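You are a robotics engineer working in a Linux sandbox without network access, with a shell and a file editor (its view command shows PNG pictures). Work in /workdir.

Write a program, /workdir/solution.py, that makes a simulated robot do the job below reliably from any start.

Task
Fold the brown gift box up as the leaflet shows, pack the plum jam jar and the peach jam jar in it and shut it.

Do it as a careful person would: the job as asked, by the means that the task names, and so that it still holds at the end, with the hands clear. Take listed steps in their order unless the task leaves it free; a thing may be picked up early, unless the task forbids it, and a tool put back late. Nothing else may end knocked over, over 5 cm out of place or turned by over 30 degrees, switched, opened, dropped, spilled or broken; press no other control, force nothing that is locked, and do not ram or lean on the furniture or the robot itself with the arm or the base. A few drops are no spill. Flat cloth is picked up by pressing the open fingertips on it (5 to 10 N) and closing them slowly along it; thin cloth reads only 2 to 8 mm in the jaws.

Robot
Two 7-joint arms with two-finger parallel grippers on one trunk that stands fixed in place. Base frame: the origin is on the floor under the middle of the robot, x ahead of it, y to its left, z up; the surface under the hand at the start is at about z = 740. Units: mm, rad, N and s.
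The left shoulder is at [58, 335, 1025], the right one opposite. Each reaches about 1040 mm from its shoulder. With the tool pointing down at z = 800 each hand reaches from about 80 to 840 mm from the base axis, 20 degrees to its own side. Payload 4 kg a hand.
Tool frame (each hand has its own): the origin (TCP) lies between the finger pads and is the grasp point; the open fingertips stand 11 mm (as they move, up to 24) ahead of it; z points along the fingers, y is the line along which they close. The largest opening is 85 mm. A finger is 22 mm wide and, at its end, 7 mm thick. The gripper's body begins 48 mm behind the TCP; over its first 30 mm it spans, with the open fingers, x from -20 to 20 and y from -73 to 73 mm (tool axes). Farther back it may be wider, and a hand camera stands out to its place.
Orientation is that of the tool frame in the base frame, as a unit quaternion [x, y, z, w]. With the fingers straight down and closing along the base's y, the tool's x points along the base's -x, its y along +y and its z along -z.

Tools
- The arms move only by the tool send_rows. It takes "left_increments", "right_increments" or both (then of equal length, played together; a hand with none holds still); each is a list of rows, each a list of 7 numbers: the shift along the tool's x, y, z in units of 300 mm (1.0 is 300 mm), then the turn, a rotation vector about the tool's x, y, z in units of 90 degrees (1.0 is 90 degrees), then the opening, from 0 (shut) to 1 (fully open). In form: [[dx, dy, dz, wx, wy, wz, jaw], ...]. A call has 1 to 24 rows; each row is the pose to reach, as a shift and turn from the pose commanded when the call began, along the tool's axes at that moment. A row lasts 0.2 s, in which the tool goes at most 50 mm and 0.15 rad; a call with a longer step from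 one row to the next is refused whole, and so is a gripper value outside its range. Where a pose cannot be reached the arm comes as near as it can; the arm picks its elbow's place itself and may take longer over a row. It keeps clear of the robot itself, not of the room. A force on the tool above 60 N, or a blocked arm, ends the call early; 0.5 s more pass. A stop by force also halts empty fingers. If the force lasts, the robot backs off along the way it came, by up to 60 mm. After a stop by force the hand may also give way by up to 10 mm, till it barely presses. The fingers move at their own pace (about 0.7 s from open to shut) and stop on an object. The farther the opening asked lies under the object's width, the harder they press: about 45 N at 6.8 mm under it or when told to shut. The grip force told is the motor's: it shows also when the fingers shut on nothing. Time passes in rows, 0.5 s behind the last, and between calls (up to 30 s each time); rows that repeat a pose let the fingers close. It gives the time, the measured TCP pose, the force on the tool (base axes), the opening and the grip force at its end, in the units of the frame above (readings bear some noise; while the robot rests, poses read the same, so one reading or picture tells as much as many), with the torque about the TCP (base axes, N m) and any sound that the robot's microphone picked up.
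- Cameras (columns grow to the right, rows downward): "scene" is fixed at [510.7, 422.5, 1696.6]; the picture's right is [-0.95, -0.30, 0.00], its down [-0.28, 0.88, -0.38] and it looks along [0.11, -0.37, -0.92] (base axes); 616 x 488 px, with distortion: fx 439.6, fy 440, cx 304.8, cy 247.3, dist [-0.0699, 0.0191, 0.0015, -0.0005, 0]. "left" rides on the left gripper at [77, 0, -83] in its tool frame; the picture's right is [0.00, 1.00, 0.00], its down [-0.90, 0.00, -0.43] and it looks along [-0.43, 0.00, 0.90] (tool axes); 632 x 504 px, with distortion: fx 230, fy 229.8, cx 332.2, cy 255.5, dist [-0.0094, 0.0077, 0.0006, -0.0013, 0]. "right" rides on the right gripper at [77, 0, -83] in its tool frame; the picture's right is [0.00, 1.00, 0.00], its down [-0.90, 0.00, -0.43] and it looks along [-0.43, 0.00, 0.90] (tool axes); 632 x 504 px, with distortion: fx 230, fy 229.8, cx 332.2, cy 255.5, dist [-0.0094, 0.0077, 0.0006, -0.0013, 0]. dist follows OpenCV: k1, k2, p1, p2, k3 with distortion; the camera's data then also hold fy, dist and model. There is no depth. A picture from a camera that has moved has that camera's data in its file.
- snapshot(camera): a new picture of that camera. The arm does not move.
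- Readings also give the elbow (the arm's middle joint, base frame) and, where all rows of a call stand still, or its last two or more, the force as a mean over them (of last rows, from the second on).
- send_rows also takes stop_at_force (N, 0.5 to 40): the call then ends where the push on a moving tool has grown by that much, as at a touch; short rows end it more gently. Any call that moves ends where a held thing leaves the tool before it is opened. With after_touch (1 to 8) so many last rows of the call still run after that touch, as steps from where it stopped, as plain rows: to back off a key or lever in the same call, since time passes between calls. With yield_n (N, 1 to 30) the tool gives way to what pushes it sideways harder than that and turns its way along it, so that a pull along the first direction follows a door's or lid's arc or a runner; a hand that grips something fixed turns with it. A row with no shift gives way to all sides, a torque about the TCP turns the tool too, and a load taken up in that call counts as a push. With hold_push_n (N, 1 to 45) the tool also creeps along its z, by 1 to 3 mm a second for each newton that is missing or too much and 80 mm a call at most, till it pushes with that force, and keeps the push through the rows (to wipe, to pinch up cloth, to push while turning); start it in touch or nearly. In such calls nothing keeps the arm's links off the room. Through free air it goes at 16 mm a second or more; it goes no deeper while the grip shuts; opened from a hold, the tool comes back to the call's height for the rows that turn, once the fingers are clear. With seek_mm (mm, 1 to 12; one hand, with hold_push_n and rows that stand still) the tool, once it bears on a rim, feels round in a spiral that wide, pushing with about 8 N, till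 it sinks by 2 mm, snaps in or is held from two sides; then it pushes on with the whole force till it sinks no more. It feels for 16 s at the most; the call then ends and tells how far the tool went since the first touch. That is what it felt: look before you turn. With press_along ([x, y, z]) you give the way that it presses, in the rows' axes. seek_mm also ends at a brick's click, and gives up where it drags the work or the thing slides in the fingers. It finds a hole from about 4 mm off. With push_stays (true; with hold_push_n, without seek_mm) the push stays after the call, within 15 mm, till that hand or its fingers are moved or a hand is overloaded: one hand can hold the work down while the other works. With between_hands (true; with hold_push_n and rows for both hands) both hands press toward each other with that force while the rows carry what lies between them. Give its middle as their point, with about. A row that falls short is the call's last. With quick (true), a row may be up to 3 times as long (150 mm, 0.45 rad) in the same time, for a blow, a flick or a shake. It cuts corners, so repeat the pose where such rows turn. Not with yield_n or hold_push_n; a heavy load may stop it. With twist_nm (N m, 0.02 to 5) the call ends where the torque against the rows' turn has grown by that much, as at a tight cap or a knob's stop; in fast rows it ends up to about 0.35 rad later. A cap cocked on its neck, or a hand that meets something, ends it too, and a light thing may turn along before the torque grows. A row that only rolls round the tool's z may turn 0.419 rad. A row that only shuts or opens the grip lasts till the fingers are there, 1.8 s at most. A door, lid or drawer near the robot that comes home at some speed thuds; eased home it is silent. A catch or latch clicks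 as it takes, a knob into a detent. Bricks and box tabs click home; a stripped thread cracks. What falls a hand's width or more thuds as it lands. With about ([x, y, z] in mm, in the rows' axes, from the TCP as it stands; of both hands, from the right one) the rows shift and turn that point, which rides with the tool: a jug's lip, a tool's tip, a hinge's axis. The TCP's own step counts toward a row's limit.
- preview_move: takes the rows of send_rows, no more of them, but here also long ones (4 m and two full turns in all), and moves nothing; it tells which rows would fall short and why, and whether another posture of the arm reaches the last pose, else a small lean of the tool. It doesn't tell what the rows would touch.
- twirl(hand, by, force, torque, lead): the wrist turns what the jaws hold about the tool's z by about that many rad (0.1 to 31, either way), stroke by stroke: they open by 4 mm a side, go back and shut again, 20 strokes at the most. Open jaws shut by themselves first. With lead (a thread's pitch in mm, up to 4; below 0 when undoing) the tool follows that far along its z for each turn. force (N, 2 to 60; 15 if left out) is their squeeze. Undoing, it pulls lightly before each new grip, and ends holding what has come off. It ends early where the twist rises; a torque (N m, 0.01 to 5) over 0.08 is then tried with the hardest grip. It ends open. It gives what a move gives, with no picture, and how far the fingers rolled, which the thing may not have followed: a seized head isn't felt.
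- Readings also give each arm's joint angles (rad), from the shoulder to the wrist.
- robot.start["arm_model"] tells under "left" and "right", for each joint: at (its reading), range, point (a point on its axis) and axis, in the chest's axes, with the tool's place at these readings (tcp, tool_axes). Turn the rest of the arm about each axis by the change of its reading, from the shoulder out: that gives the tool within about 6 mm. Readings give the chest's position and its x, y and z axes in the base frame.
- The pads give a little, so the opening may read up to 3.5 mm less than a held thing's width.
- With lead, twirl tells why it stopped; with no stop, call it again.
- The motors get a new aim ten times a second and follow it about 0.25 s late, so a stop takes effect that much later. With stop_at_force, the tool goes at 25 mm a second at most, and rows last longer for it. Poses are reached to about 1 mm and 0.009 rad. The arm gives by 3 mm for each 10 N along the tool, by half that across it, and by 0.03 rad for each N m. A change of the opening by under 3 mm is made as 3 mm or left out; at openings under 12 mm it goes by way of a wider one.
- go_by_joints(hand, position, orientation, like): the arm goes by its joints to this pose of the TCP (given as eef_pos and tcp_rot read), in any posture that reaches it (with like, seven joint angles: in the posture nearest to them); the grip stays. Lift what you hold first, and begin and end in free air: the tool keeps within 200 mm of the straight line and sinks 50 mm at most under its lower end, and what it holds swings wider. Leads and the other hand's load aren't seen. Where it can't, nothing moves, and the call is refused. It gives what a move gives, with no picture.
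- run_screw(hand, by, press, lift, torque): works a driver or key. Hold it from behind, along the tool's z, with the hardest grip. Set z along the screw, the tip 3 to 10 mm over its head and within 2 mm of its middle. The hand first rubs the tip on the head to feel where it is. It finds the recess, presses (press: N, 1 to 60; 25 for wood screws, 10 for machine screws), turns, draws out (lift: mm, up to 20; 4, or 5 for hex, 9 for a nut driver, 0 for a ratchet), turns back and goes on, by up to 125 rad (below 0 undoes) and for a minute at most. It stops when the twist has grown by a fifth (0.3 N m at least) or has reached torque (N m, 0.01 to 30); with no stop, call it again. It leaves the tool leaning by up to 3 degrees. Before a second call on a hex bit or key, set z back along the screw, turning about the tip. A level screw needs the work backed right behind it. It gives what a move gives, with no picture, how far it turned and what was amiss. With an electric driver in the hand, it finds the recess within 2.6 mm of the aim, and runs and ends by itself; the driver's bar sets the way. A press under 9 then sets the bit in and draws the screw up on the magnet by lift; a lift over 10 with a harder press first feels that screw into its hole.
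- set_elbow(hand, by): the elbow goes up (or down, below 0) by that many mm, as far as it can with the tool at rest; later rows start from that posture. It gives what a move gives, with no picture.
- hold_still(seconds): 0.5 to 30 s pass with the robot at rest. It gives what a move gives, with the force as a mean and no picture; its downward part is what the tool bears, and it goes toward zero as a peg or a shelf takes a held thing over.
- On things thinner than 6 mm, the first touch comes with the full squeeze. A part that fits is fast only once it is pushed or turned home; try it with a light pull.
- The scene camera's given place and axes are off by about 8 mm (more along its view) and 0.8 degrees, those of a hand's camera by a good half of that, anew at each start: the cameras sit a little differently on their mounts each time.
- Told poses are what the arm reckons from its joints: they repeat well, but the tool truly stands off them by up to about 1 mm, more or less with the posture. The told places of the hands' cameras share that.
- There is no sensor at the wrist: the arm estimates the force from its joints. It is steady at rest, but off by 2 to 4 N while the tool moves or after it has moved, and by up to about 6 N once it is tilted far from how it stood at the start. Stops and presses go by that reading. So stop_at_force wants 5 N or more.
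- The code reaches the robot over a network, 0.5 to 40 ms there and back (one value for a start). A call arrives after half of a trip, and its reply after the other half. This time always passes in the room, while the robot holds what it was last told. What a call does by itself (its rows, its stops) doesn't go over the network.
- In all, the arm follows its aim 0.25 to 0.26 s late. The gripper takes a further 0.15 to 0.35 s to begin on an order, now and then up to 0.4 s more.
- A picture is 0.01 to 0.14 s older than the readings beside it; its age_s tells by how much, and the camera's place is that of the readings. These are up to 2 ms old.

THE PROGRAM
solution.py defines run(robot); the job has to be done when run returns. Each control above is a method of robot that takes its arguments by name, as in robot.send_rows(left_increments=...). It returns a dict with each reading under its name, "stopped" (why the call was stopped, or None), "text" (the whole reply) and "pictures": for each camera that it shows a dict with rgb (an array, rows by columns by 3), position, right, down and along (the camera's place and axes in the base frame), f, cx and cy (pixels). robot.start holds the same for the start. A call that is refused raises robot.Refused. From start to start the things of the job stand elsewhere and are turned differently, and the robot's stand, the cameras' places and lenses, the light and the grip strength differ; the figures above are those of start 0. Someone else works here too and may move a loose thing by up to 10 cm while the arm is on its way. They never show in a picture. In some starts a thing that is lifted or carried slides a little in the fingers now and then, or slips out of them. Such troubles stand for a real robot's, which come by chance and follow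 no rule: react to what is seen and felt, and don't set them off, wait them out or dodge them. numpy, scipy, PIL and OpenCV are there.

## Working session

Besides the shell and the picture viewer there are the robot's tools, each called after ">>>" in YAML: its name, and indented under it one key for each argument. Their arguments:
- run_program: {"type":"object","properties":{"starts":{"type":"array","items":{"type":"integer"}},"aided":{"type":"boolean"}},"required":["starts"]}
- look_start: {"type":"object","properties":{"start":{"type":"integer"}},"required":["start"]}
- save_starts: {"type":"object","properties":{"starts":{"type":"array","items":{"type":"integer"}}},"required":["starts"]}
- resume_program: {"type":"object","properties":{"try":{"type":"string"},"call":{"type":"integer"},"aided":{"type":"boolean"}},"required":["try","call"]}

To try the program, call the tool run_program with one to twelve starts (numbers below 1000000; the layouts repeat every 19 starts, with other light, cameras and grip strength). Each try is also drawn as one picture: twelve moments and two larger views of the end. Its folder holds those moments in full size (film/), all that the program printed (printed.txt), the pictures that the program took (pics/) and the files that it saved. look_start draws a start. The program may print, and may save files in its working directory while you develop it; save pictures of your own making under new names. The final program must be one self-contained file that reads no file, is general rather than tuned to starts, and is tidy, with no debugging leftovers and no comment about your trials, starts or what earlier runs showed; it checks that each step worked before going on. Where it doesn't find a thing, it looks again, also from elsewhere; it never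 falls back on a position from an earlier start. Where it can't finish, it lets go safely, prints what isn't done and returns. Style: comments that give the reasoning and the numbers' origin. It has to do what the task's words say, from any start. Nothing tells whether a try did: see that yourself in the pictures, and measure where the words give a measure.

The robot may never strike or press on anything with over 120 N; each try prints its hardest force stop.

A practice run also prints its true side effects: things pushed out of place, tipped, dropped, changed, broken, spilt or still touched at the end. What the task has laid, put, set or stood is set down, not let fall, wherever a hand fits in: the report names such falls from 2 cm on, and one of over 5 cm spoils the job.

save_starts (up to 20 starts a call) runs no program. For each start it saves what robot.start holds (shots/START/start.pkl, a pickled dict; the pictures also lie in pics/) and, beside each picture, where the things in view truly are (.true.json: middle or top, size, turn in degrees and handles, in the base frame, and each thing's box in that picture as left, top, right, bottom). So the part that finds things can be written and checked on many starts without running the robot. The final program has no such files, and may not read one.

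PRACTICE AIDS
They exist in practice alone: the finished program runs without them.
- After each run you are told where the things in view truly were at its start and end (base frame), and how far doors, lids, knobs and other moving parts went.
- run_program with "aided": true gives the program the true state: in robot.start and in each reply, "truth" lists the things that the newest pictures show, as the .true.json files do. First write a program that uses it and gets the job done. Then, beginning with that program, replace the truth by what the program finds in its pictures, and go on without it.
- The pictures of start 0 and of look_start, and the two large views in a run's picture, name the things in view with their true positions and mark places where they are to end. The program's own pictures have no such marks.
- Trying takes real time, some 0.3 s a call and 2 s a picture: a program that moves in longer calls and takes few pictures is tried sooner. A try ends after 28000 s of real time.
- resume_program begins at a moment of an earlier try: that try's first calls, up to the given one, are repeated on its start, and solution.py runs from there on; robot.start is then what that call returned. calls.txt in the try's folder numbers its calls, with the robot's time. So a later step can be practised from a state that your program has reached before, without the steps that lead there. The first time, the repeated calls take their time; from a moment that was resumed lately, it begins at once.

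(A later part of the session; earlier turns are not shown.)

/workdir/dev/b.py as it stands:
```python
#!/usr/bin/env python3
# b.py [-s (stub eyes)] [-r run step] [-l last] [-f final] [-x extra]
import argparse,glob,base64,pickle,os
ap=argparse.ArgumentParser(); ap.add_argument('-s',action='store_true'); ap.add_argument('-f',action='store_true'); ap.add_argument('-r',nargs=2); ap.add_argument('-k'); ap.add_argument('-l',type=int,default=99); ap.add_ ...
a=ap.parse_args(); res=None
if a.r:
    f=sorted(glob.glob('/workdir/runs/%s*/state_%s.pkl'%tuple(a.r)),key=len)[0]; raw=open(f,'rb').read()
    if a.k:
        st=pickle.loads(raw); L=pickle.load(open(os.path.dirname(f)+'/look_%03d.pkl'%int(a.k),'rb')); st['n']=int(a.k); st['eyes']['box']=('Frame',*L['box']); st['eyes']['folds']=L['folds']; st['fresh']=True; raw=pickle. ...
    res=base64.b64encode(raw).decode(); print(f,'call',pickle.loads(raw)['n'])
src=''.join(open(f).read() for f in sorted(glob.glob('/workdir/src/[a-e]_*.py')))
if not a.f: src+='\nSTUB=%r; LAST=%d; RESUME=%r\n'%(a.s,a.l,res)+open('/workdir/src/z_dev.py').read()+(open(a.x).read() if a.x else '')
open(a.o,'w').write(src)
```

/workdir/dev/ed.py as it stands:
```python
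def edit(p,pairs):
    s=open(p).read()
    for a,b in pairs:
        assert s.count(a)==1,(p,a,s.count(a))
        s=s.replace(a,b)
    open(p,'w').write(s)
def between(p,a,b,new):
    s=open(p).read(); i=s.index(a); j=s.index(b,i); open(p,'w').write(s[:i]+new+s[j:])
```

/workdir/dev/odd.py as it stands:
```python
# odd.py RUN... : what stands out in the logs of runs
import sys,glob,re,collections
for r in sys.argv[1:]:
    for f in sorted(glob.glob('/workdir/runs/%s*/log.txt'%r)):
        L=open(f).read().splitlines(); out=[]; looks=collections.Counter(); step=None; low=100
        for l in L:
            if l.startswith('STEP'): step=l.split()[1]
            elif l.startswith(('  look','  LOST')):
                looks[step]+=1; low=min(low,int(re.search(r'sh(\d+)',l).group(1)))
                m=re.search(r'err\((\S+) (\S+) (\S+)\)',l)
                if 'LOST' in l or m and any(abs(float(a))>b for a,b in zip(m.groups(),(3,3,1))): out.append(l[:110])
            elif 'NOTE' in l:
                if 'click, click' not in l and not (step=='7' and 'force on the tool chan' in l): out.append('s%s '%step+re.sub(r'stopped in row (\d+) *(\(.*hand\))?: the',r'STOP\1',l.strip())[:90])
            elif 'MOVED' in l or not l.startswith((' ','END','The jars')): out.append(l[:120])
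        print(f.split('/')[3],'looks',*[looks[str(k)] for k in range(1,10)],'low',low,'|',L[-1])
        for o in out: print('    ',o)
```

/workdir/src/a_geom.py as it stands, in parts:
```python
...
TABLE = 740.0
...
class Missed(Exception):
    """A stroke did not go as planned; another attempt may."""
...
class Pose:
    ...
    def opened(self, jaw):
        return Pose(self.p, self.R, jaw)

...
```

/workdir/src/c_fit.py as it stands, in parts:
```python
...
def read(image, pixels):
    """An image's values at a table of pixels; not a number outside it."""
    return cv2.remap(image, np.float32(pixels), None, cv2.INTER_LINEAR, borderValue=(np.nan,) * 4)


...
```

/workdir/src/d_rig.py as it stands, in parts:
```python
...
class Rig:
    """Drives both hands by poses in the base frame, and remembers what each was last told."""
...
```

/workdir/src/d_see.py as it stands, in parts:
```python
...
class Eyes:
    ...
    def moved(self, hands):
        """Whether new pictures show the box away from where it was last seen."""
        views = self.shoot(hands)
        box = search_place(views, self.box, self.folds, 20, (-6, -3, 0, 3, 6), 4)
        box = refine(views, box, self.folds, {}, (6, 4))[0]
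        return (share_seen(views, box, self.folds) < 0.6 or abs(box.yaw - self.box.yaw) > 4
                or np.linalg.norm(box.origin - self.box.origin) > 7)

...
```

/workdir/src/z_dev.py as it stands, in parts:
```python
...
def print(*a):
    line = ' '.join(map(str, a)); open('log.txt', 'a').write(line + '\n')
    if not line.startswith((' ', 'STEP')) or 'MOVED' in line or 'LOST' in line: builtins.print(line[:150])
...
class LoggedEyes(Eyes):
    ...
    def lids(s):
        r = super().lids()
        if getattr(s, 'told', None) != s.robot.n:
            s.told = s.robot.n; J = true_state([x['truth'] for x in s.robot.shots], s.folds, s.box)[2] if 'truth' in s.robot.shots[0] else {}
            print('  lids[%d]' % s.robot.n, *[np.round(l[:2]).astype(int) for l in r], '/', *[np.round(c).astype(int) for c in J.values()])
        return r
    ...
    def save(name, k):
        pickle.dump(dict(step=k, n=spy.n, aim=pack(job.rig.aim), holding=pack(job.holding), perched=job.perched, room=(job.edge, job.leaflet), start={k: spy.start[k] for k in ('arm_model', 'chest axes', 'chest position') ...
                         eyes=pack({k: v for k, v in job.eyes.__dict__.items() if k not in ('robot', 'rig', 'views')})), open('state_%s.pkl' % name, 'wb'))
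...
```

>>> run_program:
  starts: [51,52,53,54,55,57]
  aided: true

```text
start 51: the program ran to its end; ended at 661 s after 258 calls; force stops 0; side effects: none; picture: runs/057_start51/film.png
truly, at the start (base frame, mm): brown gift box middle [517.0, 136.0, 741.0], turned -99.0 degrees; plum jam jar middle [453.0, -160.0, 763.0], turned -112.0 degrees; brown gift box inside top [521.0, 135.0, 743.0], turned -99.0 degrees; peach jam jar middle [600.0, -118.0, 763.0], turned -58.0 degrees; brown gift box left front ear middle [452.0, 261.0, 741.0], turned to -0.0 degrees (shut 90.0, open 0.0); brown gift box left outer wall middle [537.0, 259.0, 741.0], turned to -0.0 degrees (shut 90.0, open 0.0); brown gift box left wall top middle [543.0, 293.0, 741.0], turned to 0.0 degrees (shut 90.0, open 0.0); brown gift box front wall middle [433.0, 149.0, 741.0], turned to 0.0 degrees (shut 90.0, open 0.0); brown gift box left inner wall middle [548.0, 327.0, 741.0], turned to 0.0 degrees (shut 90.0, open 0.0); brown gift box left back ear middle [618.0, 234.0, 741.0], turned to 0.0 degrees (shut 90.0, open 0.0); brown gift box back wall middle [601.0, 122.0, 741.0], turned to -0.0 degrees (shut 90.0, open 0.0); brown gift box right inner wall middle [485.0, -56.0, 741.0], turned to 0.0 degrees (shut 90.0, open 0.0); brown gift box right wall top middle [491.0, -22.0, 741.0], turned to 0.0 degrees (shut 90.0, open 0.0); brown gift box right front ear middle [415.0, 37.0, 741.0], turned to -0.0 degrees (shut 90.0, open 0.0); brown gift box left lid wing middle [701.0, 212.0, 741.0], turned to 0.0 degrees (shut 90.0, open 0.0); brown gift box right outer wall middle [496.0, 12.0, 741.0], turned to -0.0 degrees (shut 90.0, open 0.0)
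truly, at the end (base frame, mm): brown gift box middle [489.0, 227.0, 741.0], turned -91.0 degrees; brown gift box left wall top middle [490.0, 318.0, 805.0], turned to 81.9 degrees (shut 90.0, open 0.0); brown gift box right wall top middle [488.0, 137.0, 805.0], turned to 82.4 degrees (shut 90.0, open 0.0); brown gift box left outer wall middle [490.0, 321.0, 773.0], turned to 89.6 degrees (shut 90.0, open 0.0); brown gift box right outer wall middle [488.0, 134.0, 773.0], turned to 89.6 degrees (shut 90.0, open 0.0); brown gift box left lid wing middle [491.0, 310.0, 779.0], turned to 89.1 degrees (shut 90.0, open 0.0); brown gift box left inner wall middle [490.0, 314.0, 774.0], turned to 97.3 degrees (shut 90.0, open 0.0); brown gift box right lid wing middle [490.0, 145.0, 779.0], turned to 89.1 degrees (shut 90.0, open 0.0); brown gift box right inner wall middle [488.0, 141.0, 774.0], turned to 96.9 degrees (shut 90.0, open 0.0); brown gift box lid middle [490.0, 227.0, 802.0], turned to 91.3 degrees (shut 90.0, open 0.0); brown gift box front wall middle [435.0, 228.0, 773.0], turned to 89.2 degrees (shut 90.0, open 0.0); brown gift box tuck flap middle [438.0, 228.0, 772.0], turned to 88.3 degrees (shut 90.0, open 0.0); brown gift box back wall middle [543.0, 227.0, 773.0], turned to 91.2 degrees (shut 90.0, open 0.0)
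truly, parts that move: brown gift box left front ear turns from 90 (shut) to 0 (open) degrees: -0 at the start, -1 to 150.9 on the way, 89.5 at the end; brown gift box left outer wall turns from 90 (shut) to 0 (open) degrees: -0 at the start, -0 to 90.4 on the way, 89.6 at the end; brown gift box left wall top turns from 90 (shut) to 0 (open) degrees: 0 at the start, 0 to 99.2 on the way, 81.9 at the end; brown gift box front wall turns from 90 (shut) to 0 (open) degrees: 0 at the start, 0 to 134.8 on the way, 89.2 at the end; brown gift box left inner wall turns from 90 (shut) to 0 (open) degrees: 0 at the start, 0 to 109.9 on the way, 97.3 at the end; brown gift box left back ear turns from 90 (shut) to 0 (open) degrees: 0 at the start, -36.8 to 147.7 on the way, 89.5 at the end; brown gift box back wall turns from 90 (shut) to 0 (open) degrees: -0 at the start, -0 to 149.3 on the way, 91.2 at the end; brown gift box right inner wall turns from 90 (shut) to 0 (open) degrees: 0 at the start, -0.2 to 109.5 on the way, 96.9 at the end
The jars are packed and the box is shut.
END 660.7 clicks 4 [258]

start 52: the program ran to its end; ended at 650 s after 258 calls; force stops 0; side effects: none; picture: runs/057_start52/film.png
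truly, at the start (base frame, mm): brown gift box middle [496.0, 129.0, 741.0], turned -114.0 degrees; plum jam jar middle [518.0, -163.0, 763.0], turned -79.0 degrees; brown gift box inside top [500.0, 127.0, 743.0], turned -114.0 degrees; peach jam jar middle [597.0, -106.0, 763.0], turned -112.0 degrees; brown gift box front wall middle [419.0, 164.0, 741.0], turned to 0.0 degrees (shut 90.0, open 0.0); brown gift box left front ear middle [466.0, 267.0, 741.0], turned to -0.0 degrees (shut 90.0, open 0.0); brown gift box right inner wall middle [417.0, -48.0, 741.0], turned to 0.0 degrees (shut 90.0, open 0.0); brown gift box right front ear middle [373.0, 59.0, 741.0], turned to -0.0 degrees (shut 90.0, open 0.0); brown gift box right back ear middle [527.0, -9.0, 741.0], turned to 0.0 degrees (shut 90.0, open 0.0); brown gift box left outer wall middle [548.0, 243.0, 741.0], turned to -0.0 degrees (shut 90.0, open 0.0); brown gift box right lid wing middle [608.0, -37.0, 741.0], turned to 0.0 degrees (shut 90.0, open 0.0); brown gift box right wall top middle [431.0, -17.0, 741.0], turned to 0.0 degrees (shut 90.0, open 0.0); brown gift box left wall top middle [562.0, 275.0, 741.0], turned to 0.0 degrees (shut 90.0, open 0.0); brown gift box right outer wall middle [445.0, 15.0, 741.0], turned to -0.0 degrees (shut 90.0, open 0.0); brown gift box back wall middle [575.0, 94.0, 741.0], turned to -0.0 degrees (shut 90.0, open 0.0); brown gift box left inner wall middle [576.0, 306.0, 741.0], turned to 0.0 degrees (shut 90.0, open 0.0)
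truly, at the end (base frame, mm): brown gift box right wall top middle [490.0, 134.0, 805.0], turned to 80.1 degrees (shut 90.0, open 0.0); brown gift box left wall top middle [495.0, 315.0, 805.0], turned to 82.0 degrees (shut 90.0, open 0.0); brown gift box right outer wall middle [490.0, 131.0, 773.0], turned to 89.6 degrees (shut 90.0, open 0.0); brown gift box left outer wall middle [495.0, 318.0, 773.0], turned to 89.6 degrees (shut 90.0, open 0.0); brown gift box right lid wing middle [491.0, 142.0, 779.0], turned to 89.1 degrees (shut 90.0, open 0.0); brown gift box right inner wall middle [490.0, 138.0, 775.0], turned to 99.2 degrees (shut 90.0, open 0.0); brown gift box left lid wing middle [496.0, 307.0, 779.0], turned to 89.1 degrees (shut 90.0, open 0.0); brown gift box left inner wall middle [495.0, 311.0, 774.0], turned to 97.3 degrees (shut 90.0, open 0.0); brown gift box lid middle [493.0, 225.0, 802.0], turned to 91.2 degrees (shut 90.0, open 0.0); brown gift box front wall middle [438.0, 226.0, 773.0], turned to 89.2 degrees (shut 90.0, open 0.0); brown gift box tuck flap middle [441.0, 226.0, 772.0], turned to 88.4 degrees (shut 90.0, open 0.0); brown gift box back wall middle [546.0, 223.0, 773.0], turned to 91.2 degrees (shut 90.0, open 0.0)
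truly, parts that move: brown gift box front wall turns from 90 (shut) to 0 (open) degrees: 0 at the start, 0 to 134.3 on the way, 89.2 at the end; brown gift box left front ear turns from 90 (shut) to 0 (open) degrees: -0 at the start, -0.3 to 150.3 on the way, 89.5 at the end; brown gift box right inner wall turns from 90 (shut) to 0 (open) degrees: 0 at the start, 0 to 109.9 on the way, 99.2 at the end; brown gift box right front ear turns from 90 (shut) to 0 (open) degrees: -0 at the start, -0.3 to 152.9 on the way, 89.5 at the end; brown gift box right back ear turns from 90 (shut) to 0 (open) degrees: 0 at the start, -18.5 to 147.1 on the way, 89.5 at the end; brown gift box left outer wall turns from 90 (shut) to 0 (open) degrees: -0 at the start, -0 to 90.3 on the way, 89.6 at the end; brown gift box right lid wing turns from 90 (shut) to 0 (open) degrees: 0 at the start, -0.6 to 146.4 on the way, 89.1 at the end; brown gift box right wall top turns from 90 (shut) to 0 (open) degrees: 0 at the start, 0 to 99 on the way, 80.1 at the end
The jars are packed and the box is shut.
END 650.1 clicks 4 [258]

start 53: the program ran to its end; ended at 680 s after 268 calls; force stops 0; side effects: none; picture: runs/057_start53/film.png
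truly, at the start (base frame, mm): brown gift box middle [559.0, 3.0, 741.0], turned -59.0 degrees; plum jam jar middle [538.0, -201.0, 763.0], turned -101.0 degrees; brown gift box inside top [562.0, 5.0, 743.0], turned -59.0 degrees; peach jam jar middle [646.0, -244.0, 763.0], turned -77.0 degrees; brown gift box left front ear middle [428.0, 58.0, 741.0], turned to -0.0 degrees (shut 90.0, open 0.0); brown gift box left outer wall middle [495.0, 111.0, 741.0], turned to -0.0 degrees (shut 90.0, open 0.0); brown gift box left wall top middle [477.0, 141.0, 741.0], turned to 0.0 degrees (shut 90.0, open 0.0); brown gift box left inner wall middle [459.0, 170.0, 741.0], turned to 0.0 degrees (shut 90.0, open 0.0); brown gift box front wall middle [486.0, -40.0, 741.0], turned to 0.0 degrees (shut 90.0, open 0.0); brown gift box left back ear middle [573.0, 144.0, 741.0], turned to 0.0 degrees (shut 90.0, open 0.0); brown gift box back wall middle [633.0, 47.0, 741.0], turned to -0.0 degrees (shut 90.0, open 0.0); brown gift box right front ear middle [545.0, -137.0, 741.0], turned to -0.0 degrees (shut 90.0, open 0.0); brown gift box left lid wing middle [651.0, 181.0, 741.0], turned to 0.0 degrees (shut 90.0, open 0.0); brown gift box right inner wall middle [659.0, -163.0, 741.0], turned to 0.0 degrees (shut 90.0, open 0.0); brown gift box right wall top middle [641.0, -134.0, 741.0], turned to 0.0 degrees (shut 90.0, open 0.0); brown gift box right outer wall middle [623.0, -104.0, 741.0], turned to -0.0 degrees (shut 90.0, open 0.0)
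truly, at the end (base frame, mm): brown gift box right wall top middle [528.0, 138.0, 805.0], turned to 81.3 degrees (shut 90.0, open 0.0); brown gift box left wall top middle [524.0, 319.0, 805.0], turned to 82.4 degrees (shut 90.0, open 0.0); brown gift box right outer wall middle [528.0, 135.0, 773.0], turned to 89.6 degrees (shut 90.0, open 0.0); brown gift box left outer wall middle [524.0, 322.0, 773.0], turned to 89.6 degrees (shut 90.0, open 0.0); brown gift box right inner wall middle [528.0, 142.0, 775.0], turned to 98.0 degrees (shut 90.0, open 0.0); brown gift box right lid wing middle [529.0, 147.0, 779.0], turned to 90.9 degrees (shut 90.0, open 0.0); brown gift box left lid wing middle [525.0, 311.0, 779.0], turned to 89.1 degrees (shut 90.0, open 0.0); brown gift box left inner wall middle [524.0, 315.0, 774.0], turned to 96.9 degrees (shut 90.0, open 0.0); brown gift box lid middle [526.0, 228.0, 802.0], turned to 91.3 degrees (shut 90.0, open 0.0); brown gift box front wall middle [472.0, 227.0, 773.0], turned to 89.2 degrees (shut 90.0, open 0.0); brown gift box tuck flap middle [475.0, 227.0, 772.0], turned to 88.3 degrees (shut 90.0, open 0.0); brown gift box back wall middle [579.0, 230.0, 773.0], turned to 91.2 degrees (shut 90.0, open 0.0)
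truly, parts that move: brown gift box left front ear turns from 90 (shut) to 0 (open) degrees: -0 at the start, -1.8 to 149.1 on the way, 89.5 at the end; brown gift box left outer wall turns from 90 (shut) to 0 (open) degrees: -0 at the start, -0 to 90.4 on the way, 89.6 at the end; brown gift box left wall top turns from 90 (shut) to 0 (open) degrees: 0 at the start, -0.2 to 98.8 on the way, 82.4 at the end; brown gift box left inner wall turns from 90 (shut) to 0 (open) degrees: 0 at the start, 0 to 110.2 on the way, 96.9 at the end; brown gift box front wall turns from 90 (shut) to 0 (open) degrees: 0 at the start, 0 to 135.3 on the way, 89.2 at the end; brown gift box left back ear turns from 90 (shut) to 0 (open) degrees: 0 at the start, -36.1 to 146.4 on the way, 89.5 at the end; brown gift box back wall turns from 90 (shut) to 0 (open) degrees: -0 at the start, -0.2 to 147.8 on the way, 91.2 at the end; brown gift box right front ear turns from 90 (shut) to 0 (open) degrees: -0 at the start, -1.8 to 146.6 on the way, 89.5 at the end
The jars are packed and the box is shut.
END 679.8 clicks 4 [268]

start 54: the program ran to its end; ended at 642 s after 248 calls; force stops 0; side effects: none; picture: runs/057_start54/film.png
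truly, at the start (base frame, mm): brown gift box middle [502.0, 161.0, 741.0], turned -128.0 degrees; plum jam jar middle [475.0, -194.0, 763.0], turned -75.0 degrees; brown gift box inside top [505.0, 158.0, 743.0], turned -128.0 degrees; peach jam jar middle [595.0, -191.0, 763.0], turned -113.0 degrees; brown gift box front wall middle [434.0, 213.0, 741.0], turned to 0.0 degrees (shut 90.0, open 0.0); brown gift box left outer wall middle [578.0, 260.0, 741.0], turned to -0.0 degrees (shut 90.0, open 0.0); brown gift box left front ear middle [504.0, 302.0, 741.0], turned to -0.0 degrees (shut 90.0, open 0.0); brown gift box back wall middle [570.0, 109.0, 741.0], turned to -0.0 degrees (shut 90.0, open 0.0); brown gift box left wall top middle [599.0, 287.0, 741.0], turned to 0.0 degrees (shut 90.0, open 0.0); brown gift box left back ear middle [638.0, 200.0, 741.0], turned to 0.0 degrees (shut 90.0, open 0.0); brown gift box left inner wall middle [620.0, 315.0, 741.0], turned to 0.0 degrees (shut 90.0, open 0.0); brown gift box right front ear middle [366.0, 122.0, 741.0], turned to -0.0 degrees (shut 90.0, open 0.0); brown gift box right outer wall middle [425.0, 61.0, 741.0], turned to -0.0 degrees (shut 90.0, open 0.0); brown gift box right back ear middle [499.0, 19.0, 741.0], turned to 0.0 degrees (shut 90.0, open 0.0); brown gift box right wall top middle [404.0, 34.0, 741.0], turned to 0.0 degrees (shut 90.0, open 0.0); brown gift box lid middle [636.0, 57.0, 741.0], turned to -0.0 degrees (shut 90.0, open 0.0)
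truly, at the end (base frame, mm): brown gift box left wall top middle [495.0, 316.0, 805.0], turned to 81.7 degrees (shut 90.0, open 0.0); brown gift box right wall top middle [494.0, 136.0, 805.0], turned to 80.7 degrees (shut 90.0, open 0.0); brown gift box left outer wall middle [495.0, 320.0, 773.0], turned to 89.6 degrees (shut 90.0, open 0.0); brown gift box right outer wall middle [494.0, 133.0, 773.0], turned to 89.6 degrees (shut 90.0, open 0.0); brown gift box left lid wing middle [496.0, 308.0, 779.0], turned to 89.1 degrees (shut 90.0, open 0.0); brown gift box left inner wall middle [495.0, 312.0, 775.0], turned to 97.6 degrees (shut 90.0, open 0.0); brown gift box right lid wing middle [495.0, 144.0, 779.0], turned to 89.1 degrees (shut 90.0, open 0.0); brown gift box right inner wall middle [494.0, 140.0, 775.0], turned to 98.6 degrees (shut 90.0, open 0.0); brown gift box lid middle [495.0, 226.0, 802.0], turned to 91.3 degrees (shut 90.0, open 0.0); brown gift box front wall middle [440.0, 226.0, 773.0], turned to 89.2 degrees (shut 90.0, open 0.0); brown gift box tuck flap middle [443.0, 226.0, 772.0], turned to 88.3 degrees (shut 90.0, open 0.0); brown gift box back wall middle [548.0, 226.0, 773.0], turned to 91.2 degrees (shut 90.0, open 0.0); gift box leaflet middle [923.0, 30.0, 873.0], turned -96.0 degrees
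truly, parts that move: brown gift box front wall turns from 90 (shut) to 0 (open) degrees: 0 at the start, 0 to 136.6 on the way, 89.2 at the end; brown gift box left outer wall turns from 90 (shut) to 0 (open) degrees: -0 at the start, -0 to 90.4 on the way, 89.6 at the end; brown gift box left front ear turns from 90 (shut) to 0 (open) degrees: -0 at the start, -3.9 to 149.1 on the way, 89.5 at the end; brown gift box back wall turns from 90 (shut) to 0 (open) degrees: -0 at the start, -0 to 150.4 on the way, 91.2 at the end; brown gift box left wall top turns from 90 (shut) to 0 (open) degrees: 0 at the start, 0 to 99.2 on the way, 81.7 at the end; brown gift box left back ear turns from 90 (shut) to 0 (open) degrees: 0 at the start, -37.7 to 153.3 on the way, 89.5 at the end; brown gift box left inner wall turns from 90 (shut) to 0 (open) degrees: 0 at the start, 0 to 109.6 on the way, 97.6 at the end; brown gift box right front ear turns from 90 (shut) to 0 (open) degrees: -0 at the start, -3.9 to 145.9 on the way, 89.5 at the end
The jars are packed and the box is shut.
END 642.1 clicks 4 [248]

start 55: the program ran to its end; ended at 641 s after 251 calls; force stops 0; side effects: none; picture: runs/057_start55/film.png
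truly, at the start (base frame, mm): brown gift box middle [518.0, 139.0, 741.0], turned -60.0 degrees; plum jam jar middle [510.0, -91.0, 763.0], turned -80.0 degrees; brown gift box inside top [522.0, 141.0, 743.0], turned -60.0 degrees; peach jam jar middle [569.0, -162.0, 763.0], turned -95.0 degrees; brown gift box left outer wall middle [456.0, 247.0, 741.0], turned to -0.0 degrees (shut 90.0, open 0.0); brown gift box left wall top middle [439.0, 277.0, 741.0], turned to 0.0 degrees (shut 90.0, open 0.0); brown gift box left back ear middle [535.0, 280.0, 741.0], turned to 0.0 degrees (shut 90.0, open 0.0); brown gift box left inner wall middle [422.0, 307.0, 741.0], turned to 0.0 degrees (shut 90.0, open 0.0); brown gift box right front ear middle [502.0, -2.0, 741.0], turned to -0.0 degrees (shut 90.0, open 0.0); brown gift box left front ear middle [389.0, 196.0, 741.0], turned to -0.0 degrees (shut 90.0, open 0.0); brown gift box right inner wall middle [615.0, -29.0, 741.0], turned to 0.0 degrees (shut 90.0, open 0.0); brown gift box right wall top middle [598.0, 1.0, 741.0], turned to 0.0 degrees (shut 90.0, open 0.0); brown gift box back wall middle [593.0, 182.0, 741.0], turned to -0.0 degrees (shut 90.0, open 0.0); brown gift box left lid wing middle [613.0, 315.0, 741.0], turned to 0.0 degrees (shut 90.0, open 0.0); brown gift box right outer wall middle [581.0, 31.0, 741.0], turned to -0.0 degrees (shut 90.0, open 0.0); brown gift box front wall middle [445.0, 96.0, 741.0], turned to 0.0 degrees (shut 90.0, open 0.0)
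truly, at the end (base frame, mm): brown gift box left wall top middle [492.0, 316.0, 805.0], turned to 80.8 degrees (shut 90.0, open 0.0); brown gift box right wall top middle [491.0, 136.0, 805.0], turned to 82.0 degrees (shut 90.0, open 0.0); brown gift box left outer wall middle [492.0, 319.0, 773.0], turned to 89.6 degrees (shut 90.0, open 0.0); brown gift box right outer wall middle [491.0, 132.0, 773.0], turned to 89.6 degrees (shut 90.0, open 0.0); brown gift box left lid wing middle [493.0, 308.0, 779.0], turned to 89.1 degrees (shut 90.0, open 0.0); brown gift box left inner wall middle [492.0, 312.0, 775.0], turned to 98.5 degrees (shut 90.0, open 0.0); brown gift box right lid wing middle [492.0, 143.0, 779.0], turned to 89.1 degrees (shut 90.0, open 0.0); brown gift box right inner wall middle [491.0, 139.0, 774.0], turned to 97.3 degrees (shut 90.0, open 0.0); brown gift box lid middle [492.0, 226.0, 802.0], turned to 91.3 degrees (shut 90.0, open 0.0); brown gift box front wall middle [437.0, 226.0, 773.0], turned to 89.2 degrees (shut 90.0, open 0.0); brown gift box tuck flap middle [440.0, 226.0, 772.0], turned to 88.3 degrees (shut 90.0, open 0.0); brown gift box back wall middle [545.0, 225.0, 773.0], turned to 91.2 degrees (shut 90.0, open 0.0)
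truly, parts that move: brown gift box left outer wall turns from 90 (shut) to 0 (open) degrees: -0 at the start, -0 to 90.4 on the way, 89.6 at the end; brown gift box left wall top turns from 90 (shut) to 0 (open) degrees: 0 at the start, 0 to 99.3 on the way, 80.8 at the end; brown gift box left back ear turns from 90 (shut) to 0 (open) degrees: 0 at the start, -37.9 to 147.3 on the way, 89.5 at the end; brown gift box left inner wall turns from 90 (shut) to 0 (open) degrees: 0 at the start, 0 to 109.4 on the way, 98.5 at the end; brown gift box right front ear turns from 90 (shut) to 0 (open) degrees: -0 at the start, -1.5 to 149.9 on the way, 89.5 at the end; brown gift box left front ear turns from 90 (shut) to 0 (open) degrees: -0 at the start, -1.5 to 152 on the way, 89.5 at the end; brown gift box right inner wall turns from 90 (shut) to 0 (open) degrees: 0 at the start, 0 to 109.4 on the way, 97.3 at the end; brown gift box right wall top turns from 90 (shut) to 0 (open) degrees: 0 at the start, 0 to 99.3 on the way, 82 at the end
The jars are packed and the box is shut.
END 640.8 clicks 4 [251]

start 57: the program ran to its end; ended at 636 s after 247 calls; force stops 0; side effects: none; picture: runs/057_start57/film.png
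truly, at the start (base frame, mm): brown gift box middle [523.0, 163.0, 741.0], turned -51.0 degrees; plum jam jar middle [575.0, -193.0, 763.0], turned -53.0 degrees; brown gift box inside top [526.0, 165.0, 743.0], turned -51.0 degrees; peach jam jar middle [650.0, -180.0, 763.0], turned -90.0 degrees; brown gift box left outer wall middle [446.0, 261.0, 741.0], turned to -0.0 degrees (shut 90.0, open 0.0); brown gift box left back ear middle [518.0, 304.0, 741.0], turned to 0.0 degrees (shut 90.0, open 0.0); brown gift box back wall middle [590.0, 216.0, 741.0], turned to -0.0 degrees (shut 90.0, open 0.0); brown gift box left wall top middle [424.0, 288.0, 741.0], turned to 0.0 degrees (shut 90.0, open 0.0); brown gift box left front ear middle [387.0, 200.0, 741.0], turned to -0.0 degrees (shut 90.0, open 0.0); brown gift box front wall middle [457.0, 110.0, 741.0], turned to 0.0 degrees (shut 90.0, open 0.0); brown gift box left inner wall middle [402.0, 315.0, 741.0], turned to 0.0 degrees (shut 90.0, open 0.0); brown gift box left lid wing middle [591.0, 351.0, 741.0], turned to 0.0 degrees (shut 90.0, open 0.0); brown gift box lid middle [656.0, 268.0, 741.0], turned to -0.0 degrees (shut 90.0, open 0.0); brown gift box right outer wall middle [601.0, 65.0, 741.0], turned to -0.0 degrees (shut 90.0, open 0.0); brown gift box right back ear middle [660.0, 126.0, 741.0], turned to 0.0 degrees (shut 90.0, open 0.0); brown gift box right front ear middle [528.0, 22.0, 741.0], turned to -0.0 degrees (shut 90.0, open 0.0)
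truly, at the end (base frame, mm): brown gift box right wall top middle [522.0, 136.0, 805.0], turned to 82.4 degrees (shut 90.0, open 0.0); brown gift box left wall top middle [520.0, 316.0, 805.0], turned to 82.8 degrees (shut 90.0, open 0.0); brown gift box right outer wall middle [522.0, 132.0, 773.0], turned to 89.6 degrees (shut 90.0, open 0.0); brown gift box left outer wall middle [520.0, 319.0, 773.0], turned to 89.6 degrees (shut 90.0, open 0.0); brown gift box right lid wing middle [523.0, 143.0, 779.0], turned to 89.1 degrees (shut 90.0, open 0.0); brown gift box right inner wall middle [522.0, 139.0, 774.0], turned to 96.9 degrees (shut 90.0, open 0.0); brown gift box left lid wing middle [521.0, 308.0, 779.0], turned to 89.1 degrees (shut 90.0, open 0.0); brown gift box left inner wall middle [520.0, 312.0, 774.0], turned to 96.5 degrees (shut 90.0, open 0.0); brown gift box lid middle [521.0, 226.0, 802.0], turned to 91.3 degrees (shut 90.0, open 0.0); brown gift box front wall middle [467.0, 225.0, 773.0], turned to 89.2 degrees (shut 90.0, open 0.0); brown gift box tuck flap middle [470.0, 225.0, 772.0], turned to 88.3 degrees (shut 90.0, open 0.0); brown gift box back wall middle [574.0, 226.0, 773.0], turned to 91.2 degrees (shut 90.0, open 0.0); gift box leaflet middle [930.0, 125.0, 873.0], turned -108.0 degrees
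truly, parts that move: brown gift box left outer wall turns from 90 (shut) to 0 (open) degrees: -0 at the start, -0 to 90.4 on the way, 89.6 at the end; brown gift box left back ear turns from 90 (shut) to 0 (open) degrees: 0 at the start, -37.3 to 148.9 on the way, 89.5 at the end; brown gift box back wall turns from 90 (shut) to 0 (open) degrees: -0 at the start, -0 to 149.7 on the way, 91.2 at the end; brown gift box left wall top turns from 90 (shut) to 0 (open) degrees: 0 at the start, 0 to 99.3 on the way, 82.8 at the end; brown gift box left front ear turns from 90 (shut) to 0 (open) degrees: -0 at the start, -2 to 148.4 on the way, 89.5 at the end; brown gift box front wall turns from 90 (shut) to 0 (open) degrees: 0 at the start, 0 to 135.4 on the way, 89.2 at the end; brown gift box left inner wall turns from 90 (shut) to 0 (open) degrees: 0 at the start, 0 to 109.3 on the way, 96.5 at the end; brown gift box left lid wing turns from 90 (shut) to 0 (open) degrees: 0 at the start, 0 to 148.3 on the way, 89.1 at the end
The jars are packed and the box is shut.
END 635.6 clicks 4 [247]
```

```bash
cd /workdir && python3 dev/odd.py 057 2>&1 | cut -c1-200 | head -50; ls view | grep -i leaf; ls view | wc -l
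```

```text
057_start51 looks 2 1 2 5 3 5 4 2 5 low 84 | END 660.7 clicks 4 [258]
057_start52 looks 2 1 2 5 3 5 4 2 5 low 85 | END 650.1 clicks 4 [258]
       look[22] (497 213 -96) err(-0.4 -4.1 -0.6) sh92
       look[65] (490 230 -98) err(-0.8 -1.8 -1.1) sh91 BAC=86/86 lBE=3/6 rBE=-20/-18
       look[79] (488 227 -91) err(-1.0 -4.0 -0.6) sh93 BAC=81/82 rFE=0/-0 rBE=79
       look[89] (490 227 -90) err(-1.3 -3.3 -0.6) sh96 FRO=89/88 rFE=90/88
       look[97] (490 226 -91) err(-1.5 -3.5 -0.6) sh96 BAC=89/89
     s5 NOTE[125] STOP24 held thing left the tool; the commanded pose is now the measured one
       look[139] (492 227 -92) err(-1.2 -3.2 -0.6) sh92 rFE=90 rBE=81
     s6 NOTE[162] STOP19 held thing left the tool; the commanded pose is now the measured one
       look[167] (490 230 -92) err(-2.8 -3.3 -0.8) sh90 rO=88/90 rT=82/80 rI=98
       look[235] (492 226 -92) err(-2.0 -3.3 -0.6) sh95
       look[242] (492 226 -92) err(-1.6 -3.3 -0.7) sh91 rW=86/86
       look[246] (493 226 -92) err(-1.4 -2.5 -1.1) sh95 TUC=84 lW=89/88 rW=86/86
       look[258] (491 226 -93) err(-1.1 -2.3 -1.5) sh85 LID=92/91 TUC=88 lW=88/89 rW=88/89
057_start53 looks 2 2 2 5 3 5 4 2 5 low 84 | END 679.8 clicks 4 [268]
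       look[80] (481 232 -96) err(1.4 -3.2 -0.0) sh89 BAC=86/86 lBE=6/7 rBE=-20/-13
       look[117] (523 228 -90) err(1.1 -3.4 -0.1) sh86 rFE=84/90 rBE=77/90
       look[124] (523 228 -90) err(1.6 -3.7 -0.1) sh86 BAC=87/86 lFE=-1/-1 lBE=88 rFE=84/90 rBE=78/90
       look[131] (523 228 -90) err(1.6 -3.5 -0.1) sh91 FRO=88/88 lFE=89 rFE=83/90 rBE=80/90
     s5 NOTE[137] STOP24 held thing left the tool; the commanded pose is now the measured one
       look[143] (522 227 -89) err(2.4 -3.1 0.2) sh84 lO=88/90 lT=94/82 lI=96 rFE=83/91 rBE=81/90
     s6 NOTE[173] STOP24 held thing left the tool; the commanded pose is now the measured one
       look[192] (522 227 -88) err(1.0 -3.1 0.3) sh94
       look[219] (522 226 -88) err(1.1 -3.1 0.3) sh93
       look[233] (522 227 -88) err(0.7 -3.1 0.4) sh96 lW=86/85
       look[255] (525 226 -88) err(2.0 -1.9 1.1) sh96 TUC=79/77 lW=86/85 rW=93/91
     s10 NOTE[261] STOP5 held thing left the tool; the commanded pose is now the measured one
057_start54 looks 2 1 2 5 3 5 4 2 5 low 85 | END 642.1 clicks 4 [248]
     s5 NOTE[119] STOP24 held thing left the tool; the commanded pose is now the measured one
057_start55 looks 2 1 2 5 3 5 4 2 5 low 87 | END 640.8 clicks 4 [251]
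     s6 NOTE[155] STOP24 held thing left the tool; the commanded pose is now the measured one
057_start57 looks 2 1 2 5 3 5 4 2 5 low 83 | END 635.6 clicks 4 [247]
7
```

```bash
cd /workdir && ls view; python3 - <<'E'
import pickle,glob,numpy as np,cv2
from PIL import Image
# rectified leaflet from a hand-camera picture where it is large
im=Image.open('start0/pics/000_scene.png'); print(im.size)
print(sorted(glob.glob('runs/057_start57/film/*')))
E
```

```text
a.png
b.png
c.png
sc0.png
sc12.png
sc18.png
sc6.png
(616, 488)
['runs/057_start57/film/00_0s.png', 'runs/057_start57/film/01_51s.png', 'runs/057_start57/film/02_78s.png', 'runs/057_start57/film/03_109s.png', 'runs/057_start57/film/04_139s.png', 'runs/057_start57/film/05_178s.png', 'runs/057_start57/film/06_213s.png', 'runs/057_start57/film/07_273s.png', 'runs/057_start57/film/08_340s.png', 'runs/057_start57/film/09_425s.png', 'runs/057_start57/film/10_527s.png', 'runs/057_start57/film/11_636s.png']
```

```bash
cd /workdir && python3 - <<'E'
from PIL import Image
im=Image.open('runs/057_start57/film/11_636s.png'); print(im.size)
im.resize((im.width*2,im.height*2),Image.LANCZOS).save('view/a.png')
E
```

```text
(640, 400)
```

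View /workdir/view/a.png

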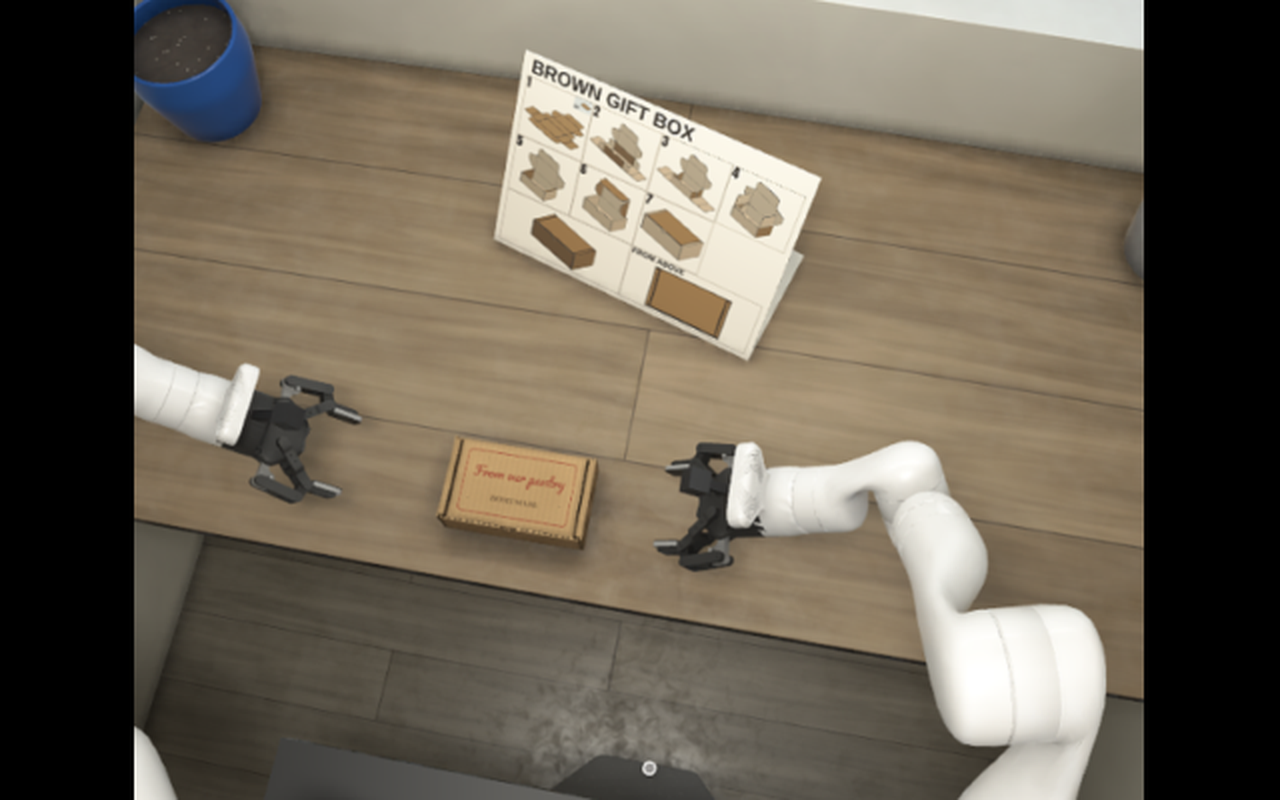

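```bash
cd /workdir && cat > /tmp/x.py <<'E'

# test: the jar is let go at a given part of its way over the wall
_go = Rig.go; DROP = [0.0, 1.0]
def go(s, hand, *way, **kw):
    if s.carrying and len(way) == 2 and kw.get('step') == 30 and way[0].p[2] > TABLE + 100 and DROP:
        f = DROP.pop(0); mid = way[0].moved((way[1].p - way[0].p) * f)
        _go(s, hand, way[0], mid, mid.opened(56), mid.opened(56), mid.opened(56), mid, mid, mid, mid, **kw); raise Missed('test drop')
    return _go(s, hand, *way, **kw)
Rig.go = go
E
python3 dev/b.py -r 057_start57 7 -l 8 -x /tmp/x.py
```

```text
/workdir/runs/057_start57/state_7.pkl call 163
```

>>> resume_program:
  try: "057_start57"
  call: 163
  aided: true

```text
start 57: the program crashed; ended at 434 s after 0 calls; force stops 0; side effects: none; picture: runs/058_start57/film.png
truly, at the start (base frame, mm): brown gift box middle [523.0, 163.0, 741.0], turned -51.0 degrees; plum jam jar middle [575.0, -193.0, 763.0], turned -53.0 degrees; brown gift box inside top [526.0, 165.0, 743.0], turned -51.0 degrees; peach jam jar middle [650.0, -180.0, 763.0], turned -90.0 degrees; brown gift box left outer wall middle [446.0, 261.0, 741.0], turned to -0.0 degrees (shut 90.0, open 0.0); brown gift box left back ear middle [518.0, 304.0, 741.0], turned to 0.0 degrees (shut 90.0, open 0.0); brown gift box back wall middle [590.0, 216.0, 741.0], turned to -0.0 degrees (shut 90.0, open 0.0); brown gift box left wall top middle [424.0, 288.0, 741.0], turned to 0.0 degrees (shut 90.0, open 0.0); brown gift box left front ear middle [387.0, 200.0, 741.0], turned to -0.0 degrees (shut 90.0, open 0.0); brown gift box front wall middle [457.0, 110.0, 741.0], turned to 0.0 degrees (shut 90.0, open 0.0); brown gift box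 left inner wall middle [402.0, 315.0, 741.0], turned to 0.0 degrees (shut 90.0, open 0.0); brown gift box left lid wing middle [591.0, 351.0, 741.0], turned to 0.0 degrees (shut 90.0, open 0.0); brown gift box lid middle [656.0, 268.0, 741.0], turned to -0.0 degrees (shut 90.0, open 0.0); brown gift box right outer wall middle [601.0, 65.0, 741.0], turned to -0.0 degrees (shut 90.0, open 0.0); brown gift box right back ear middle [660.0, 126.0, 741.0], turned to 0.0 degrees (shut 90.0, open 0.0); brown gift box right front ear middle [528.0, 22.0, 741.0], turned to -0.0 degrees (shut 90.0, open 0.0)
truly, at the end (base frame, mm): brown gift box middle [523.0, 226.0, 741.0], turned -90.0 degrees; plum jam jar middle [575.0, -193.0, 763.0], turned -53.0 degrees; brown gift box inside top [527.0, 226.0, 743.0], turned -90.0 degrees; peach jam jar middle [650.0, -180.0, 763.0], turned -90.0 degrees; brown gift box right lid wing middle [580.0, 121.0, 857.0], turned to 0.0 degrees (shut 90.0, open 0.0); brown gift box left lid wing middle [578.0, 331.0, 857.0], turned to 0.0 degrees (shut 90.0, open 0.0); brown gift box right wall top middle [524.0, 136.0, 805.0], turned to 82.3 degrees (shut 90.0, open 0.0); brown gift box left wall top middle [523.0, 316.0, 805.0], turned to 82.8 degrees (shut 90.0, open 0.0); brown gift box right outer wall middle [524.0, 132.0, 773.0], turned to 89.6 degrees (shut 90.0, open 0.0); brown gift box left outer wall middle [523.0, 319.0, 773.0], turned to 89.6 degrees (shut 90.0, open 0.0); brown gift box right front ear middle [493.0, 135.0, 772.0], turned to 89.5 degrees (shut 90.0, open 0.0); brown gift box left front ear middle [492.0, 316.0, 772.0], turned to 89.5 degrees (shut 90.0, open 0.0); brown gift box right inner wall middle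 [524.0, 139.0, 774.0], turned to 96.9 degrees (shut 90.0, open 0.0); brown gift box left inner wall middle [523.0, 312.0, 774.0], turned to 96.5 degrees (shut 90.0, open 0.0); brown gift box right back ear middle [555.0, 136.0, 772.0], turned to 89.5 degrees (shut 90.0, open 0.0); brown gift box left back ear middle [553.0, 316.0, 772.0], turned to 89.5 degrees (shut 90.0, open 0.0)
truly, parts that move: brown gift box left outer wall turns from 90 (shut) to 0 (open) degrees: -0 at the start, -0 to 90.4 on the way, 89.6 at the end; brown gift box left back ear turns from 90 (shut) to 0 (open) degrees: 0 at the start, -37.3 to 148.9 on the way, 89.5 at the end; brown gift box back wall turns from 90 (shut) to 0 (open) degrees: -0 at the start, -0 to 149.7 on the way, 89.1 at the end; brown gift box left wall top turns from 90 (shut) to 0 (open) degrees: 0 at the start, 0 to 99.3 on the way, 82.8 at the end; brown gift box left front ear turns from 90 (shut) to 0 (open) degrees: -0 at the start, -2 to 148.4 on the way, 89.5 at the end; brown gift box front wall turns from 90 (shut) to 0 (open) degrees: 0 at the start, 0 to 135.4 on the way, 89.1 at the end; brown gift box left inner wall turns from 90 (shut) to 0 (open) degrees: 0 at the start, 0 to 109.3 on the way, 96.5 at the end; brown gift box left lid wing turns from 90 (shut) to 0 (open) degrees: 0 at the start, 0 to 0 on the way, 0 at the end
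Traceback (most recent call last):
  File "solution.py", line 1643, in run
    plain_run(spy)
    ~~~~~~~~~^^^^^
  File "solution.py", line 1512, in run
    STEPS[to_do[0]](job)
    ~~~~~~~~~~~~~~~^^^^^
  File "solution.py", line 1638, in f
    save(k, k); step(job)
                ~~~~^^^^^
  File "solution.py", line 1352, in pack
    self.attempt('pack the jars', lambda: len(self.packed()) == 2, self.pack_jar, ['right'],
    ~~~~~~~~~~~~^^^^^^^^^^^^^^^^^^^^^^^^^^^^^^^^^^^^^^^^^^^^^^^^^^^^^^^^^^^^^^^^^^^^^^^^^^^^
  File "solution.py", line 1051, in attempt
    if done():
       ~~~~^^
  File "solution.py", line 1352, in <lambda>
    self.attempt('pack the jars', lambda: len(self.packed()) == 2, self.pack_jar, ['right'],
                                              ~~~~~~~~~~~^^
  File "solution.py", line 1348, in packed
    lids = map(self.box.local, self.eyes.lids())
                               ~~~~~~~~~~~~~~^^
  File "solution.py", line 1601, in lids
    s.told = s.robot.n; J = true_state([x['truth'] for x in s.robot.shots], s.folds, s.box)[2] if 'truth' in s.robot.shots[0] else {}
                                                                                                             ~~~~~~~~~~~~~^^^
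IndexError: list index out of range
```

```bash
cd /workdir && python3 - <<'E'
exec(open('dev/ed.py').read())
s=open('src/z_dev.py').read()
if "s.robot.shots and getattr" not in s:
    edit('src/z_dev.py', [("if getattr(s, 'told', None) != s.robot.n:", "if s.robot.shots and getattr(s, 'told', None) != s.robot.n:")])
E
cat /tmp/x.py; python3 dev/b.py -r 057_start57 7 -l 8 -x /tmp/x.py; ls runs | tail -2
```

```text
# test: the jar is let go at a given part of its way over the wall
_go = Rig.go; DROP = [0.0, 1.0]
def go(s, hand, *way, **kw):
    if s.carrying and len(way) == 2 and kw.get('step') == 30 and way[0].p[2] > TABLE + 100 and DROP:
        f = DROP.pop(0); mid = way[0].moved((way[1].p - way[0].p) * f)
        _go(s, hand, way[0], mid, mid.opened(56), mid.opened(56), mid.opened(56), mid, mid, mid, mid, **kw); raise Missed('test drop')
    return _go(s, hand, *way, **kw)
Rig.go = go
/workdir/runs/057_start57/state_7.pkl call 163
057_start57
058_start57
```

>>> resume_program:
  try: "057_start57"
  call: 163
  aided: true

```text
start 57: the program ran to its end; ended at 1425 s after 412 calls; force stops 0; side effects: plum jam was dropped, not set down; plum jam jar was let fall 6 cm into its place; picture: runs/059_start57/film.png
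truly, at the start (base frame, mm): brown gift box middle [523.0, 163.0, 741.0], turned -51.0 degrees; plum jam jar middle [575.0, -193.0, 763.0], turned -53.0 degrees; brown gift box inside top [526.0, 165.0, 743.0], turned -51.0 degrees; peach jam jar middle [650.0, -180.0, 763.0], turned -90.0 degrees; brown gift box left outer wall middle [446.0, 261.0, 741.0], turned to -0.0 degrees (shut 90.0, open 0.0); brown gift box left back ear middle [518.0, 304.0, 741.0], turned to 0.0 degrees (shut 90.0, open 0.0); brown gift box back wall middle [590.0, 216.0, 741.0], turned to -0.0 degrees (shut 90.0, open 0.0); brown gift box left wall top middle [424.0, 288.0, 741.0], turned to 0.0 degrees (shut 90.0, open 0.0); brown gift box left front ear middle [387.0, 200.0, 741.0], turned to -0.0 degrees (shut 90.0, open 0.0); brown gift box front wall middle [457.0, 110.0, 741.0], turned to 0.0 degrees (shut 90.0, open 0.0); brown gift box left inner wall middle [402.0, 315.0, 741.0], turned to 0.0 degrees (shut 90.0, open 0.0); brown gift box left lid wing middle [591.0, 351.0, 741.0], turned to 0.0 degrees (shut 90.0, open 0.0); brown gift box lid middle [656.0, 268.0, 741.0], turned to -0.0 degrees (shut 90.0, open 0.0); brown gift box right outer wall middle [601.0, 65.0, 741.0], turned to -0.0 degrees (shut 90.0, open 0.0); brown gift box right back ear middle [660.0, 126.0, 741.0], turned to 0.0 degrees (shut 90.0, open 0.0); brown gift box right front ear middle [528.0, 22.0, 741.0], turned to -0.0 degrees (shut 90.0, open 0.0)
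truly, at the end (base frame, mm): brown gift box middle [531.0, 80.0, 741.0], turned -90.0 degrees; plum jam jar middle [522.0, -39.0, 763.0], turned -56.0 degrees; brown gift box inside top [535.0, 80.0, 743.0], turned -90.0 degrees; peach jam jar middle [650.0, -180.0, 763.0], turned -90.0 degrees; brown gift box right lid wing middle [585.0, -25.0, 857.0], turned to 0.0 degrees (shut 90.0, open 0.0); brown gift box right wall top middle [531.0, -10.0, 805.0], turned to 86.6 degrees (shut 90.0, open 0.0); brown gift box right outer wall middle [531.0, -13.0, 773.0], turned to 89.6 degrees (shut 90.0, open 0.0); brown gift box right front ear middle [501.0, -10.0, 772.0], turned to 89.5 degrees (shut 90.0, open 0.0); brown gift box right inner wall middle [531.0, -6.0, 774.0], turned to 92.8 degrees (shut 90.0, open 0.0); brown gift box right back ear middle [561.0, -10.0, 772.0], turned to 89.5 degrees (shut 90.0, open 0.0); brown gift box tuck flap middle [585.0, 80.0, 937.0], turned to -0.0 degrees (shut 90.0, open 0.0); brown gift box lid middle [585.0, 80.0, 857.0], turned to -0.0 degrees (shut 90.0, open 0.0); brown gift box front wall middle [477.0, 80.0, 773.0], turned to 89.7 degrees (shut 90.0, open 0.0); brown gift box back wall middle [585.0, 80.0, 773.0], turned to 90.0 degrees (shut 90.0, open 0.0); brown gift box left lid wing middle [585.0, 185.0, 857.0], turned to 0.0 degrees (shut 90.0, open 0.0); brown gift box left wall top middle [531.0, 170.0, 805.0], turned to 82.8 degrees (shut 90.0, open 0.0)
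truly, parts that move: brown gift box left outer wall turns from 90 (shut) to 0 (open) degrees: -0 at the start, -0 to 89.6 on the way, 89.6 at the end; brown gift box left back ear turns from 90 (shut) to 0 (open) degrees: 0 at the start, 0 to 89.5 on the way, 89.5 at the end; brown gift box back wall turns from 90 (shut) to 0 (open) degrees: -0 at the start, -0 to 90 on the way, 90 at the end; brown gift box left wall top turns from 90 (shut) to 0 (open) degrees: 0 at the start, 0 to 82.8 on the way, 82.8 at the end; brown gift box left front ear turns from 90 (shut) to 0 (open) degrees: -0 at the start, -0 to 89.5 on the way, 89.5 at the end; brown gift box front wall turns from 90 (shut) to 0 (open) degrees: 0 at the start, 0 to 89.7 on the way, 89.7 at the end; brown gift box left inner wall turns from 90 (shut) to 0 (open) degrees: 0 at the start, 0 to 96.5 on the way, 96.5 at the end; brown gift box left lid wing turns from 90 (shut) to 0 (open) degrees: 0 at the start, 0 to 0 on the way, 0 at the end
pack the jars: test drop
pack the jars: the fingers found no jar
pack the jars: the fingers found no jar
pack the jars: the fingers found no jar
pack the jars: the fingers found no jar
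pack the jars: the fingers found no jar
pack the jars: the fingers found no jar
pack the jars: could not pack the jars
pack the jars: the fingers found no jar
pack the jars: the fingers found no jar
pack the jars: the fingers found no jar
pack the jars: the fingers found no jar
pack the jars: the fingers found no jar
pack the jars: the fingers found no jar
pack the jars: the fingers found no jar
pack the jars: could not pack the jars
pack the jars: the fingers found no jar
pack the jars: the fingers found no jar
pack the jars: the fingers found no jar
pack the jars: the fingers found no jar
pack the jars: the fingers found no jar
pack the jars: the fingers found no jar
pack the jars: the fingers found no jar
pack the jars: could not pack the jars
pack the jars: the fingers found no jar
pack the jars: the fingers found no jar
pack the jars: the fingers found no jar
pack the jars: the fingers found no jar
pack the jars: the fingers found no jar
pack the jars: the fingers found no jar
pack the jars: the fingers found no jar
pack the jars: could not pack the jars
pack the jars: the fingers found no jar
pack the jars: the fingers found no jar
pack the jars: the fingers found no jar
pack the jars: the fingers found no jar
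pack the jars: the fingers found no jar
pack the jars: the fingers found no jar
pack the jars: the fingers found no jar
pack the jars: could not pack the jars
Not done: pack the jars
END 1424.4 clicks 0 [575]
```

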